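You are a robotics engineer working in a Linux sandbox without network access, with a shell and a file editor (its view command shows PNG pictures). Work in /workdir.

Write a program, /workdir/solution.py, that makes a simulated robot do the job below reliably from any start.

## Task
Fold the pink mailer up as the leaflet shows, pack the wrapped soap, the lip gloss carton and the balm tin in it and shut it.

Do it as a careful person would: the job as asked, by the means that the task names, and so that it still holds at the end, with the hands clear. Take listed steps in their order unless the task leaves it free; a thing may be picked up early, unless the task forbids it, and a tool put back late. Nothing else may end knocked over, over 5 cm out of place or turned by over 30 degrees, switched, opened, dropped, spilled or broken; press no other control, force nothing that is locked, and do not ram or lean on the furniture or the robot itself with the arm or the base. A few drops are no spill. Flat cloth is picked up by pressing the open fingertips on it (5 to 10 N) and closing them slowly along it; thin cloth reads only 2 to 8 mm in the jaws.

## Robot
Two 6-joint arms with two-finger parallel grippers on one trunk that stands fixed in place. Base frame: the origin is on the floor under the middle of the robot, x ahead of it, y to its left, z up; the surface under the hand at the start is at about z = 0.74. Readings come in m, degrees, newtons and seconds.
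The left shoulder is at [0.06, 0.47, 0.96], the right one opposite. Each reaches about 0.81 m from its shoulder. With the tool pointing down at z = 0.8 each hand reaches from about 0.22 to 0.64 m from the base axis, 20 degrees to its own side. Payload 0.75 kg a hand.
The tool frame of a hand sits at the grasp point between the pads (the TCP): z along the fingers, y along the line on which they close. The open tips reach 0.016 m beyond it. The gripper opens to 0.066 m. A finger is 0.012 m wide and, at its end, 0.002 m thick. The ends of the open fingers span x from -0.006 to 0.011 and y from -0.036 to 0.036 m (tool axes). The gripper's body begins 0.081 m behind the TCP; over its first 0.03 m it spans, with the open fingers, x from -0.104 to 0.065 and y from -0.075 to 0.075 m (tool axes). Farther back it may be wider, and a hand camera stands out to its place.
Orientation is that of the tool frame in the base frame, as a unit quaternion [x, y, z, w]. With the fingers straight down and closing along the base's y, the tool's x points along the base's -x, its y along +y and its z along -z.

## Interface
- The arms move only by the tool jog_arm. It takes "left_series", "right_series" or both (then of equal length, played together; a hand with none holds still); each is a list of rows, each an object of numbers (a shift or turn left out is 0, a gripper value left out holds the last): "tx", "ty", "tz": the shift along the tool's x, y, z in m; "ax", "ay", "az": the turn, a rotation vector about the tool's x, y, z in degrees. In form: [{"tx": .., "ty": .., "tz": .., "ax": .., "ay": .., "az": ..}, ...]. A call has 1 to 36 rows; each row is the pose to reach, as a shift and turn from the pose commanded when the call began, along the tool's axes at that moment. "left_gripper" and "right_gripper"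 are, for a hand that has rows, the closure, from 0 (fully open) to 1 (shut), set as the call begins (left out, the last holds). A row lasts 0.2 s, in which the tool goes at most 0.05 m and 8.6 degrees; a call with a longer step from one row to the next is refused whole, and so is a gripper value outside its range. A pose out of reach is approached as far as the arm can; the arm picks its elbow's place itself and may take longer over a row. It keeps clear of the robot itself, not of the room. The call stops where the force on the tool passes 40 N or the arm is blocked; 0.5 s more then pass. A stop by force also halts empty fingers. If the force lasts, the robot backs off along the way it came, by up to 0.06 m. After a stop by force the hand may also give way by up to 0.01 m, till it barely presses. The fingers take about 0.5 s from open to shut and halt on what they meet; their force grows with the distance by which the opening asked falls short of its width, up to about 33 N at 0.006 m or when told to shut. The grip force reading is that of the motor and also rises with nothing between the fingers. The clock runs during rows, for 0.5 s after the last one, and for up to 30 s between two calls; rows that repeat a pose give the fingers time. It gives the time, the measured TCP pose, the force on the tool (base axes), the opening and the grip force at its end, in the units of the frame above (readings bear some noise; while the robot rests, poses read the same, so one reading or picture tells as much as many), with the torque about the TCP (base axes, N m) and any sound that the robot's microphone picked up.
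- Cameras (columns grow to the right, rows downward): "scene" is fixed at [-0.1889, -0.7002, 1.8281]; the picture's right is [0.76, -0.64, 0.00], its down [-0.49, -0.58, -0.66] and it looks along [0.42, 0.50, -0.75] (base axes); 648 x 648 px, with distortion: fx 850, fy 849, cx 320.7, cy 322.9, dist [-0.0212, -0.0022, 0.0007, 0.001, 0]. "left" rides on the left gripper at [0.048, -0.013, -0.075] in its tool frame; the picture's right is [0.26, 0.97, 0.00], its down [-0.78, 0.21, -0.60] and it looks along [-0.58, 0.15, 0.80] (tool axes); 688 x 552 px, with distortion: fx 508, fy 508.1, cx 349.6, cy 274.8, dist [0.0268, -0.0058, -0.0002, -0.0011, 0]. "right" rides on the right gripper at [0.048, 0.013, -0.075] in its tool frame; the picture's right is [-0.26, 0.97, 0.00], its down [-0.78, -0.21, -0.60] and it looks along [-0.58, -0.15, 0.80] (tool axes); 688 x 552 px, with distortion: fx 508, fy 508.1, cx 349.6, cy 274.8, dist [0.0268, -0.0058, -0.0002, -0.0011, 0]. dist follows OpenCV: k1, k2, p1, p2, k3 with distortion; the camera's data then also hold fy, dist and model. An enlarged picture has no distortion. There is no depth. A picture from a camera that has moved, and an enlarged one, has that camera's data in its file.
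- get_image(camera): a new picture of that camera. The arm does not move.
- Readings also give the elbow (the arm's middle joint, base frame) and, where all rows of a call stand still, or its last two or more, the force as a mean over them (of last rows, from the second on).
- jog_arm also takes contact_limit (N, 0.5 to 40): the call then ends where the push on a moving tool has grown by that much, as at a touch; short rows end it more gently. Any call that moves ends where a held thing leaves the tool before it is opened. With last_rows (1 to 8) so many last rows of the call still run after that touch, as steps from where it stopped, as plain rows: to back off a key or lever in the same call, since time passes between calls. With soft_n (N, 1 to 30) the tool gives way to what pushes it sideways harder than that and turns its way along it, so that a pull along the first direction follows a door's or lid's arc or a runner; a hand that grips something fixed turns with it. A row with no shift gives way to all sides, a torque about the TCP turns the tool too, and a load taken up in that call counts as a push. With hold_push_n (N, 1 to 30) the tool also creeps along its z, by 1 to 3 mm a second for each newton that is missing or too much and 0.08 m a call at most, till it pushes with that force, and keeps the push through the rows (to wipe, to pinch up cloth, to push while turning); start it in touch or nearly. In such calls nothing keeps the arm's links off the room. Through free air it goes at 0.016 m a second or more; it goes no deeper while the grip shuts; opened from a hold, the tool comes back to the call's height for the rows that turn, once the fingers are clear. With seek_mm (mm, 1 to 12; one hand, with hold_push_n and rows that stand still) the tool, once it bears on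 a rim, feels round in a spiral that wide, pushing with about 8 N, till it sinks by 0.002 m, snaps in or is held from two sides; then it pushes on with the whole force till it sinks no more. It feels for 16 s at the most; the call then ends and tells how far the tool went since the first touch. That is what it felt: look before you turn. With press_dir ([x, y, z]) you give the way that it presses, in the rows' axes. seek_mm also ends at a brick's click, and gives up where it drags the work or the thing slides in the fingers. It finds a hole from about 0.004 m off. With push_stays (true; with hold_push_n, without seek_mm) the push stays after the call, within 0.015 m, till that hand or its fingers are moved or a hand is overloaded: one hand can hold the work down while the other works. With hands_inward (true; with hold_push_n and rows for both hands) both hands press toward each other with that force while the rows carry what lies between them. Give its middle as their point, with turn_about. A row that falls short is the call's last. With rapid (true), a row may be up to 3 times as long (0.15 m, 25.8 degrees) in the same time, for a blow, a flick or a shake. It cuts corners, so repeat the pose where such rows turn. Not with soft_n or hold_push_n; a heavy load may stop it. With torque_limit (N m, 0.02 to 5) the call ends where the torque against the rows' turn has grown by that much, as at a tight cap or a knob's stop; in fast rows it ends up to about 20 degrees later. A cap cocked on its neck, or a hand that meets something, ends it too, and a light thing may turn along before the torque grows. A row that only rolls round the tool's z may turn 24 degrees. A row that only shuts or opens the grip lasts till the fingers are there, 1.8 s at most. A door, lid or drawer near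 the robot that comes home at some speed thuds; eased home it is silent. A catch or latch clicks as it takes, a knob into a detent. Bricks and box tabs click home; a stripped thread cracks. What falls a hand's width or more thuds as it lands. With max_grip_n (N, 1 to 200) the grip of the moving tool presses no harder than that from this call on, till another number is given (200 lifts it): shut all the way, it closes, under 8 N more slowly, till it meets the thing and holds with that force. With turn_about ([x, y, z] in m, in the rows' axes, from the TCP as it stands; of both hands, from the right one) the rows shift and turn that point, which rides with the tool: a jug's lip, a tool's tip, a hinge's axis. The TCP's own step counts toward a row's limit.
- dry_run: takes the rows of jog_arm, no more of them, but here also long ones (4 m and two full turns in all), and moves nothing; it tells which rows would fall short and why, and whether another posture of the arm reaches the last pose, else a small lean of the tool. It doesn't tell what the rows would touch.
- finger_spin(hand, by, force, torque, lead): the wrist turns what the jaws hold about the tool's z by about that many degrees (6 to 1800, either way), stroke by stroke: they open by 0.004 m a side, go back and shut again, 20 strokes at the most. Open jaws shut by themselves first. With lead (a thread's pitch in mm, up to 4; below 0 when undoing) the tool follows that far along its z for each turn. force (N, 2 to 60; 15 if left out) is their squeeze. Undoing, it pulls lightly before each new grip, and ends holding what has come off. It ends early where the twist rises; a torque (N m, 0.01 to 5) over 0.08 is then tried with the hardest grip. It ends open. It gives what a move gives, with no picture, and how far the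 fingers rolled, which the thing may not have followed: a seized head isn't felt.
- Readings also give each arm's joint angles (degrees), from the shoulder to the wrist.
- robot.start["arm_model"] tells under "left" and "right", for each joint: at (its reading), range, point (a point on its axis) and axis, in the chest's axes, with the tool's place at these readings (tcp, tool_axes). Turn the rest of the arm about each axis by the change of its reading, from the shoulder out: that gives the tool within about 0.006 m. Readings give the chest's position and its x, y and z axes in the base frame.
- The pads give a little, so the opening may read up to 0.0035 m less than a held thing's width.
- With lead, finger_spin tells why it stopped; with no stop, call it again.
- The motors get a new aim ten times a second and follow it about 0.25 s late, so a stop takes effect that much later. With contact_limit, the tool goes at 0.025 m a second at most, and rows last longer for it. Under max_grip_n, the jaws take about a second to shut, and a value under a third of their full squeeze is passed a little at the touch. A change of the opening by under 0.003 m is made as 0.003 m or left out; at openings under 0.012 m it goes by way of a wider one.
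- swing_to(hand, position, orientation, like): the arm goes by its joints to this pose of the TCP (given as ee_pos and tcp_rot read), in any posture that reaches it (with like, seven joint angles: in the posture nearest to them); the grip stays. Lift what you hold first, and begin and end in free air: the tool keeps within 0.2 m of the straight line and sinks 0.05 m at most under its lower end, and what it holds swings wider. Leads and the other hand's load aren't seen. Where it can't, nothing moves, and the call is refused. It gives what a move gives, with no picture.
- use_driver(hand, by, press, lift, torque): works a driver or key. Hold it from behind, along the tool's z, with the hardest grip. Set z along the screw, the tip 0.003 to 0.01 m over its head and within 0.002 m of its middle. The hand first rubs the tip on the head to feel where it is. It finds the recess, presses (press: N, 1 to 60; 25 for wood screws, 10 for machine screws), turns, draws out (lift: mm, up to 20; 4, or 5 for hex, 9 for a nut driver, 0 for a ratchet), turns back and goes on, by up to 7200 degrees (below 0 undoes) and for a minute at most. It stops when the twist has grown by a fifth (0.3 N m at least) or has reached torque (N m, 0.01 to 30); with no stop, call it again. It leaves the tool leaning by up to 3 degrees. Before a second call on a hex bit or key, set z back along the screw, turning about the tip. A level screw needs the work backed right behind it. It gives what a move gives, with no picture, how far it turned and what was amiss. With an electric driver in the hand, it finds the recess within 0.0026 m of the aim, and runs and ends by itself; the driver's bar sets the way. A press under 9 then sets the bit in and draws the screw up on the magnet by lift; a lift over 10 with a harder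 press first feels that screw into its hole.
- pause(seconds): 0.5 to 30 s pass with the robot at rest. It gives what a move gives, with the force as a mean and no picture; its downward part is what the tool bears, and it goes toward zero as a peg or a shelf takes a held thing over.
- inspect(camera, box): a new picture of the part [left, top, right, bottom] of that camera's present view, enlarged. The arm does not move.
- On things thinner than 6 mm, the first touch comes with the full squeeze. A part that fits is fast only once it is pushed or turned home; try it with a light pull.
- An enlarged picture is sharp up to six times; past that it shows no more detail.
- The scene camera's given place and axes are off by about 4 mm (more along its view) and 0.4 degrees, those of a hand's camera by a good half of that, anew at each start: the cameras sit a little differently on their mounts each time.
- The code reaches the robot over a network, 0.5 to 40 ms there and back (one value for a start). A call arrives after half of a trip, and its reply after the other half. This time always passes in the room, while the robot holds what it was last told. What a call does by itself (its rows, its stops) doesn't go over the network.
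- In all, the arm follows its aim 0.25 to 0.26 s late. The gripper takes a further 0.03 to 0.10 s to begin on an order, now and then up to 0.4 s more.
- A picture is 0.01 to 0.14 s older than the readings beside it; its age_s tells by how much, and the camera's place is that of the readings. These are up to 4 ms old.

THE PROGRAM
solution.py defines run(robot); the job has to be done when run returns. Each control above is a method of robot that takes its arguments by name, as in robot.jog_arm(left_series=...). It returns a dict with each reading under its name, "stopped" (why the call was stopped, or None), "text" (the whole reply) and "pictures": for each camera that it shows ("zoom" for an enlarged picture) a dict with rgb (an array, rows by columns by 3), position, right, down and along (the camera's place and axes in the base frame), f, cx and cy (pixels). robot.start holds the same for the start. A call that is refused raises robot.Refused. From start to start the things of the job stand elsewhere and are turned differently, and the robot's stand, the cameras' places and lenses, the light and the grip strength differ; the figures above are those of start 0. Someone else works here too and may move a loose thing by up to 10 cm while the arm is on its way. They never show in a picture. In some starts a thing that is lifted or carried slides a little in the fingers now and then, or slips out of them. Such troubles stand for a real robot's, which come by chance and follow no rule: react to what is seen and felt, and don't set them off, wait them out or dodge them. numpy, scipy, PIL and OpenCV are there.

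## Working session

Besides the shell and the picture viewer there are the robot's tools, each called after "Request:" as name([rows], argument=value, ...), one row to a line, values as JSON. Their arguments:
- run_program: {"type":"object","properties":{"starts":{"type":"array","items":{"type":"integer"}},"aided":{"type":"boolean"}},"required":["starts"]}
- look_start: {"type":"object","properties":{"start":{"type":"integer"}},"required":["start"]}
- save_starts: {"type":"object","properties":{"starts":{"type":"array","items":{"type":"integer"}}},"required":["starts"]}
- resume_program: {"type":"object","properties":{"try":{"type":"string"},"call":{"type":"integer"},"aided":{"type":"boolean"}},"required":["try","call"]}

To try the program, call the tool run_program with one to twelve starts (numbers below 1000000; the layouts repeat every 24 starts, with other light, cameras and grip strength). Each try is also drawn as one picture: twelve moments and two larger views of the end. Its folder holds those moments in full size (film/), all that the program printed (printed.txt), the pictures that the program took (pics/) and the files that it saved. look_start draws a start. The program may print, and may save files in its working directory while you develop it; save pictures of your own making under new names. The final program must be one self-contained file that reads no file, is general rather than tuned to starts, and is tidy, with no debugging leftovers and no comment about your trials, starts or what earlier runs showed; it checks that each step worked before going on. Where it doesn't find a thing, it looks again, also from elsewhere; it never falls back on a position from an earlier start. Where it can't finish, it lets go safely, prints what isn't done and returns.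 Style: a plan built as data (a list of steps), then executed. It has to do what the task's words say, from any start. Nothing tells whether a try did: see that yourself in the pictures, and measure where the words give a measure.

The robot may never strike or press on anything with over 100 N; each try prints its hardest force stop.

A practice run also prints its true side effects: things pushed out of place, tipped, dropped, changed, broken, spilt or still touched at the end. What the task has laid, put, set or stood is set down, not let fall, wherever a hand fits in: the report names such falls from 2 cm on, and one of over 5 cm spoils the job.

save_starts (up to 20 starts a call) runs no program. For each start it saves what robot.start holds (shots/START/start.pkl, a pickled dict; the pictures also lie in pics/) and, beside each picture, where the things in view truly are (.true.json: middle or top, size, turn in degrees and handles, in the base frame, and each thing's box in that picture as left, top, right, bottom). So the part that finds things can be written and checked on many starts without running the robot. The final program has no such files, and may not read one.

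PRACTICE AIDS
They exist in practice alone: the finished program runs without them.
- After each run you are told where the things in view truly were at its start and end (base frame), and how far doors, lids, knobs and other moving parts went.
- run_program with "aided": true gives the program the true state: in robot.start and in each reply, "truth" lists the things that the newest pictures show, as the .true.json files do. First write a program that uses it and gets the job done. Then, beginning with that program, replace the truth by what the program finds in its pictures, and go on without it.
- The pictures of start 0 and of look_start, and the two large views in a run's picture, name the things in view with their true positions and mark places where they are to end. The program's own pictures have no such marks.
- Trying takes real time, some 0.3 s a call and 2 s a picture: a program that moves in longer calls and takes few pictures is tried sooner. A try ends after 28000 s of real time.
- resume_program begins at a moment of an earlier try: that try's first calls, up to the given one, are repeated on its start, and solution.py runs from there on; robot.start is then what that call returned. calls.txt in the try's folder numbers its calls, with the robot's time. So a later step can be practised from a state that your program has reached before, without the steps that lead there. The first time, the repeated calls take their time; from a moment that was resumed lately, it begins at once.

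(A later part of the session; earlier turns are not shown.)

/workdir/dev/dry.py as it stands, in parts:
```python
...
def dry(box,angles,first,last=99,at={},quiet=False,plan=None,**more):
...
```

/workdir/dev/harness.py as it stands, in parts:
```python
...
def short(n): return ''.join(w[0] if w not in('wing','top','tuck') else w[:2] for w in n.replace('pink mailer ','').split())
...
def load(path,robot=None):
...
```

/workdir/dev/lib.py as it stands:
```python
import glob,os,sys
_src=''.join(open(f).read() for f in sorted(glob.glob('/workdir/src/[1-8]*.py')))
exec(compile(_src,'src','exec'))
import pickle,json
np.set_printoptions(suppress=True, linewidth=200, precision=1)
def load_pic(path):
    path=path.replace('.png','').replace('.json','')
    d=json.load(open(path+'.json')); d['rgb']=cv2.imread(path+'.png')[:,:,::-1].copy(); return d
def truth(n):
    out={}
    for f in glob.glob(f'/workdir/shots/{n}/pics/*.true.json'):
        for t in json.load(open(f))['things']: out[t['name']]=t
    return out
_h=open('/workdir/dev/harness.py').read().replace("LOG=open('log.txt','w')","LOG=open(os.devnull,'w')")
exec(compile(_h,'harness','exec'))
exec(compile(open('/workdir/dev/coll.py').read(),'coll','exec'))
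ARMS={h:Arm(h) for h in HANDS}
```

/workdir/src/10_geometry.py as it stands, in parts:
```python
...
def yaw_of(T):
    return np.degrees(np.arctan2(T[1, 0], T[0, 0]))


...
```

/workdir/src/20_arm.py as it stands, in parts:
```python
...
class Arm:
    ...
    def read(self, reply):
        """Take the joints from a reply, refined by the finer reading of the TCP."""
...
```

Request:
run_program(starts=[0,12], aided=true)

```text
start 0: the program ran to its end; ended at 309 s after 125 calls; force stops 0; side effects: none; picture: runs/052_start0/film.png
truly, at the start (base frame, m): pink mailer middle [0.354, 0.098, 0.741], turned -117.0 degrees; wrapped soap middle [0.373, -0.42, 0.755], turned -180.0 degrees; pink mailer inside top [0.357, 0.096, 0.743], turned -117.0 degrees; lip gloss carton middle [0.372, -0.335, 0.755], turned -180.0 degrees; project board middle [0.372, -0.335, 0.743], turned -180.0 degrees; pink mailer right outer wall middle [0.298, -0.014, 0.741], turned to -0.0 degrees (shut 90.0, open 0.0); pink mailer right wall top middle [0.282, -0.045, 0.741], turned to 0.0 degrees (shut 90.0, open 0.0); pink mailer right front ear middle [0.222, 0.034, 0.741], turned to -0.0 degrees (shut 90.0, open 0.0); pink mailer right inner wall middle [0.267, -0.076, 0.741], turned to 0.0 degrees (shut 90.0, open 0.0); pink mailer right back ear middle [0.381, -0.046, 0.741], turned to 0.0 degrees (shut 90.0, open 0.0); pink mailer front wall middle [0.273, 0.138, 0.741], turned to 0.0 degrees (shut 90.0, open 0.0); pink mailer back wall middle [0.435, 0.057, 0.741], turned to -0.0 degrees (shut 90.0, open 0.0); pink mailer right lid wing middle [0.468, -0.077, 0.741], turned to 0.0 degrees (shut 90.0, open 0.0); pink mailer lid middle [0.514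, 0.017, 0.741], turned to -0.0 degrees (shut 90.0, open 0.0); pink mailer left outer wall middle [0.41, 0.209, 0.741], turned to -0.0 degrees (shut 90.0, open 0.0); pink mailer left front ear middle [0.326, 0.241, 0.741], turned to -0.0 degrees (shut 90.0, open 0.0)
truly, at the end (base frame, m): pink mailer middle [0.383, 0.22, 0.741], turned 88.0 degrees; wrapped soap middle [0.373, -0.42, 0.755], turned -180.0 degrees; pink mailer inside top [0.379, 0.22, 0.743], turned 88.0 degrees; lip gloss carton middle [0.372, -0.335, 0.755], turned -180.0 degrees; balm tin middle [0.372, -0.255, 0.754], turned -180.0 degrees; pink mailer front wall middle [0.453, 0.218, 0.771], turned to 69.3 degrees (shut 90.0, open 0.0); pink mailer right front ear middle [0.457, 0.334, 0.77], turned to -0.7 degrees (shut 90.0, open 0.0); pink mailer left front ear middle [0.45, 0.102, 0.77], turned to -1.1 degrees (shut 90.0, open 0.0); pink mailer back wall middle [0.321, 0.222, 0.773], turned to 84.1 degrees (shut 90.0, open 0.0); pink mailer right outer wall middle [0.387, 0.345, 0.742], turned to 0.2 degrees (shut 90.0, open 0.0); pink mailer left outer wall middle [0.38, 0.095, 0.742], turned to 0.3 degrees (shut 90.0, open 0.0); pink mailer lid middle [0.314, 0.222, 0.861], turned to 1.7 degrees (shut 90.0, open 0.0); pink mailer right wall top middle [0.388, 0.38, 0.742], turned to 1.2 degrees (shut 90.0, open 0.0); pink mailer right back ear middle [0.32, 0.338, 0.771], turned to -11.9 degrees (shut 90.0, open 0.0); pink mailer left wall top middle [0.379, 0.061, 0.742], turned to 1.2 degrees (shut 90.0, open 0.0); pink mailer left back ear middle [0.315, 0.106, 0.771], turned to -7.2 degrees (shut 90.0, open 0.0)
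truly, parts that move: pink mailer right outer wall turns from 90 (shut) to 0 (open) degrees: -0 at the start, -0.1 to 2.8 on the way, 0.2 at the end; pink mailer right wall top turns from 90 (shut) to 0 (open) degrees: 0 at the start, 0 to 1.4 on the way, 1.2 at the end; pink mailer right front ear turns from 90 (shut) to 0 (open) degrees: -0 at the start, -7.9 to 1.3 on the way, -0.7 at the end; pink mailer right inner wall turns from 90 (shut) to 0 (open) degrees: 0 at the start, 0 to 0.1 on the way, 0.1 at the end; pink mailer right back ear turns from 90 (shut) to 0 (open) degrees: 0 at the start, -26.8 to 1.4 on the way, -11.9 at the end; pink mailer front wall turns from 90 (shut) to 0 (open) degrees: 0 at the start, 0 to 140.2 on the way, 69.3 at the end; pink mailer back wall turns from 90 (shut) to 0 (open) degrees: -0 at the start, -0.1 to 147.3 on the way, 84.1 at the end; pink mailer right lid wing turns from 90 (shut) to 0 (open) degrees: 0 at the start, 0 to 1.4 on the way, 1.3 at the end
cal 12 0.46 [ 1.  -0.7 -0.6]
TROUBLE a pose is out of the left hand's reach

start 12: the program ran to its end; ended at 262 s after 103 calls; force stops 0; side effects: none; picture: runs/052_start12/film.png
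truly, at the start (base frame, m): pink mailer middle [0.287, 0.268, 0.741], turned -61.0 degrees; wrapped soap middle [0.372, -0.256, 0.755], turned -158.0 degrees; pink mailer inside top [0.29, 0.27, 0.743], turned -61.0 degrees; lip gloss carton middle [0.34, -0.178, 0.755], turned -158.0 degrees; balm tin middle [0.31, -0.103, 0.754], turned -158.0 degrees; project board middle [0.34, -0.178, 0.743], turned -158.0 degrees; pink mailer right outer wall middle [0.348, 0.159, 0.741], turned to -0.0 degrees (shut 90.0, open 0.0); pink mailer right back ear middle [0.421, 0.211, 0.741], turned to 0.0 degrees (shut 90.0, open 0.0); pink mailer right wall top middle [0.365, 0.129, 0.741], turned to 0.0 degrees (shut 90.0, open 0.0); pink mailer back wall middle [0.366, 0.313, 0.741], turned to -0.0 degrees (shut 90.0, open 0.0); pink mailer right inner wall middle [0.382, 0.099, 0.741], turned to 0.0 degrees (shut 90.0, open 0.0); pink mailer right front ear middle [0.266, 0.123, 0.741], turned to -0.0 degrees (shut 90.0, open 0.0); pink mailer right lid wing middle [0.495, 0.265, 0.741], turned to 0.0 degrees (shut 90.0, open 0.0); pink mailer front wall middle [0.208, 0.223, 0.741], turned to 0.0 degrees (shut 90.0, open 0.0); pink mailer lid middle [0.443, 0.356, 0.741], turned to -0.0 degrees (shut 90.0, open 0.0); pink mailer left back ear middle [0.307, 0.413, 0.741], turned to 0.0 degrees (shut 90.0, open 0.0)
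truly, at the end (base frame, m): pink mailer middle [0.36, 0.218, 0.741], turned 88.0 degrees; wrapped soap middle [0.372, -0.256, 0.755], turned -158.0 degrees; pink mailer inside top [0.356, 0.218, 0.743], turned 88.0 degrees; lip gloss carton middle [0.34, -0.178, 0.755], turned -158.0 degrees; balm tin middle [0.31, -0.103, 0.754], turned -158.0 degrees; pink mailer front wall middle [0.432, 0.215, 0.77], turned to 66.0 degrees (shut 90.0, open 0.0); pink mailer right front ear middle [0.437, 0.331, 0.769], turned to -1.5 degrees (shut 90.0, open 0.0); pink mailer left front ear middle [0.427, 0.099, 0.769], turned to -1.1 degrees (shut 90.0, open 0.0); pink mailer back wall middle [0.297, 0.221, 0.773], turned to 82.0 degrees (shut 90.0, open 0.0); pink mailer right outer wall middle [0.365, 0.343, 0.742], turned to 0.0 degrees (shut 90.0, open 0.0); pink mailer left outer wall middle [0.355, 0.093, 0.742], turned to 0.3 degrees (shut 90.0, open 0.0); pink mailer lid middle [0.286, 0.221, 0.861], turned to 1.0 degrees (shut 90.0, open 0.0); pink mailer right wall top middle [0.367, 0.378, 0.742], turned to 0.7 degrees (shut 90.0, open 0.0); pink mailer right back ear middle [0.299, 0.337, 0.771], turned to -7.3 degrees (shut 90.0, open 0.0); pink mailer left wall top middle [0.354, 0.058, 0.742], turned to -0.1 degrees (shut 90.0, open 0.0); pink mailer left back ear middle [0.289, 0.105, 0.771], turned to -7.3 degrees (shut 90.0, open 0.0)
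truly, parts that move: pink mailer right outer wall turns from 90 (shut) to 0 (open) degrees: -0 at the start, -0.1 to 3.1 on the way, 0 at the end; pink mailer right back ear turns from 90 (shut) to 0 (open) degrees: 0 at the start, -18.9 to 1.2 on the way, -7.3 at the end; pink mailer right wall top turns from 90 (shut) to 0 (open) degrees: 0 at the start, -0.1 to 0.7 on the way, 0.7 at the end; pink mailer back wall turns from 90 (shut) to 0 (open) degrees: -0 at the start, -0 to 144.5 on the way, 82 at the end; pink mailer right inner wall turns from 90 (shut) to 0 (open) degrees: 0 at the start, 0 to 0.1 on the way, 0 at the end; pink mailer right front ear turns from 90 (shut) to 0 (open) degrees: -0 at the start, -6.7 to 0.3 on the way, -1.5 at the end; pink mailer right lid wing turns from 90 (shut) to 0 (open) degrees: 0 at the start, 0 to 1.4 on the way, 0.8 at the end; pink mailer front wall turns from 90 (shut) to 0 (open) degrees: 0 at the start, 0 to 139.5 on the way, 66 at the end
cal 12 0.56 [ 3.2  0.6 -0.4]
TROUBLE a pose is out of the left hand's reach
```

```bash
cd /workdir; for s in 0 12; do grep -v 'CK\|hardest' runs/052_start$s/log.txt | cut -c1-190; done
```

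```text
cal 12 0.46 [ 1.  -0.7 -0.6]
#33 goal [364.2 205.9] -60 18 15 l:m[ 0 -1  1] op66 r:m[ 1 -0 -1] op66 box(-1,-0,-0,z0,t0) 
#44 pinch l:m[-1 -1 -0] op62 r:m[ 2 -2 -1] op66 box(-0,-0,-0,z1,t0) 
#45 bent l:m[-3 -1 -1] op52 r:m[ 2 -2 -1] op66 box(1,-1,-0,z1,t0) lbe=38
#52 gripped l:m[1 1 5] op2 r:m[ 2 -2  0] op66 box(7,0,-0,z1,t0) 
#53 there l:m[1 4 4] op2 r:m[-0 -3  1] op66 box(7,0,-1,z1,t0) 
#57 0 fetch_blank done l:m[ 0 -1  0] op30 r:m[-1 -1  1] op66 box(8,1,-0,z1,t0) lbe=19
#65 pinch l:m[-1  0 -0] op61 r:m[-1 -1  1] op66 box(-1,1,1,z1,t0) 
#66 bent l:m[-2  0 -1] op54 r:m[-1 -1  1] op66 box(-0,0,1,z1,t0) llwi=40
#72 1 lift_flap done l:m[-0  1  1] op66 r:m[-0 -1  2] op66 box(1,1,-0,z1,t0) llwi=17
#77 gripped l:m[ 1 -1  2] op2 r:m[-0 -1  2] op66 box(-2,-4,-0,z3,t1) llwi=36
#78 there l:m[ 0 -1 -1] op2 r:m[-1 -1  2] op66 box(-2,-4,-0,z1,t0) 
#83 105 l:m[-2  1  0] op2 r:m[-1  2 -0] op0 box(-2,-4,-1,z1,t0) bw=100 l=7 llwi=14
#88 laid l:m[2 2 5] op2 r:m[-2 -1 -1] op0 box(43,52,15,z43,t46) bw=45 llwi=34
#92 2 rock_blank done l:m[-0  1 -1] op30 r:m[ 0  1 -1] op0 box(43,52,15,z43,t45) l=-0 llwi=19
#104 3 raise_front_wall done l:m[-1  0  0] op40 r:m[-1 -2  0] op0 box(73,-8,1,z1,t0) bw=38 lfe=-1
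#112 140 l:m[ 5 -9 10] op0 r:m[ 2  2 -1] op0 box(-10,17,-5,z0,t0) bw=142 fw=70 l=12 lbe=-10 rbe=-10 rfe=-1
#118 4 raise_back_wall done l:m[ 1 -1  1] op0 r:m[-0 -2  0] op0 box(-11,15,-5,z1,t0) bw=86 l=2 lbe=-7
TROUBLE a pose is out of the left hand's reach
cal 12 0.56 [ 3.2  0.6 -0.4]
#35 0 fetch_blank done l:m[-1 -1  0] op66 r:m[-0 -0 -1] op66 box(-0,1,0,z0,t0) 
#44 pinch l:m[-1  1 -0] op61 r:m[-0 -1 -1] op66 box(-1,0,-0,z1,t0) 
#45 bent l:m[-3  1 -2] op52 r:m[-0 -1 -1] op66 box(-0,-0,-0,z1,t0) llwi=37
#50 1 lift_flap done l:m[1 2 1] op66 r:m[-1 -2 -1] op66 box(1,1,-0,z1,t0) llwi=16
#55 gripped l:m[2 2 4] op3 r:m[-1 -2 -0] op66 box(8,-2,-2,z1,t0) llwi=32
#56 there l:m[1 3 2] op3 r:m[-1 -2 -0] op66 box(12,1,-2,z1,t0) llwi=29
#61 105 l:m[-4  1 -3] op2 r:m[-2  1 -1] op0 box(13,1,-2,z1,t0) bw=99 l=6 llwi=19
#66 laid l:m[1 2 2] op4 r:m[-0  1  0] op0 box(41,36,8,z41,t42) bw=42 l=1 llwi=29
#70 2 rock_blank done l:m[-0  0 -0] op30 r:m[-0 -0  1] op0 box(41,36,8,z41,t43) llwi=17
#82 3 raise_front_wall done l:m[-1  0  1] op40 r:m[-1 -3  1] op0 box(56,-2,0,z0,t0) bw=39 lfe=-1
#90 140 l:m[ 3 -6  6] op0 r:m[  3  -2 -11] op0 box(-5,8,-3,z0,t0) bw=141 fw=66 l=2 rbe=-9 rfe=-2
#96 4 raise_back_wall done l:m[-1 -1  1] op0 r:m[-1 -1  0] op0 box(-7,5,-4,z1,t0) bw=84 lbe=-7
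TROUBLE a pose is out of the left hand's reach
```

```bash
cd /workdir; cat > /tmp/t.py <<'E'
exec(open('/workdir/dev/dry.py').read())
for s in (0,12):
    j=load(f'052_start{s}/ck_5.pkl'); print(j.box[:2,3]*1000,yaw_of(j.box),{short(k):round(v) for k,v in j.angles.items() if abs(v)>1},j.rig.arms['left'].offset,j.rig.arms['right'].offset)
    dry(j.box,{short(k):v for k,v in j.angles.items()},5,9,bounds=j.bounds)
E
python3 /tmp/t.py; tail -3 runs/052_start0/calls.txt
```

```text
[419. 146.] -49.46933050097802 {'fw': 70, 'bw': 86, 'l': 2, 'lfe': -1, 'lbe': -7, 'lwto': 1, 'llwi': 19, 'rlwi': 1} [ 1.4  0.4 -0.4 -3.2 -0.9 -0.5] [-0.3  0.2 -0.1  0.1  0.6  2.1]
5 turn_mailer
  turn_mailer:192 l n24     f1/l=0@19 motor/tuf=0@15 rail/llwi=0@17 f-1/bw=4@17 f-1/l=0@17 c-1/l=0@15 block/l=0@13 block/tuf=2@13
   TROUBLE a pose is out of the left hand's reach 195
6 fold_ears right
  fold_ears>hold_down:-19 r n3 free margin 12(j2@2)   f-1/low=6@2
  fold_ears>hold_down:-18 r n3  margin 11(j2@2)   
  fold_ears:216 l n36 free    f-1/fw=0@1
  fold_ears:218 l n11     cam/rlwi=0@8
  fold_ears:221 l n5     cam/rlwi=0@0
  fold_ears>let_up:-14 r n5  margin 11(j2@0)   
7 turn_mailer
   TROUBLE a pose is out of the left hand's reach 189
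8 fold_ears left
   TROUBLE a pose is out of the right hand's reach 213
seconds 59.2
[382.6 152.2] -48.323963301976555 {'fw': 66, 'bw': 84, 'lfe': -1, 'lbe': -7, 'llwi': 17, 'rfe': -2} [ 1.8  0.3 -0.2 -4.9 -1.2  5.1] [ 0.5  0.4 -0.2 -2.  -1.3 -0.4]
5 turn_mailer
  turn_mailer:192 l n22     f1/l=0@21 rail/l=0@17 f-1/bw=2@15 f-1/l=0@15 motor/tuf=0@15 rail/rlwi=1@15 c-1/l=0@13 stalk/tuf=0@13 block/l=0@11 block/rlwi=0@11
   TROUBLE a pose is out of the left hand's reach 195
6 fold_ears right
  fold_ears>hold_down:-19 r n3 free    f-1/low=6@2
  fold_ears:216 l n37 free    f-1/fw=0@0
  fold_ears:218 l n11     cam/rlwi=0@8
  fold_ears:221 l n5     cam/rlwi=0@0
  fold_ears:216 l n13 free    rail/table=6@12
  fold_ears:217 l n3     rail/table=6@2
7 turn_mailer
   TROUBLE a pose is out of the left hand's reach 189
8 fold_ears left
   TROUBLE a pose is out of the right hand's reach 213
seconds 58.800000000000004
123 305.8 s jog_arm
124 307.5 s jog_arm
125 309.0 s jog_arm
```

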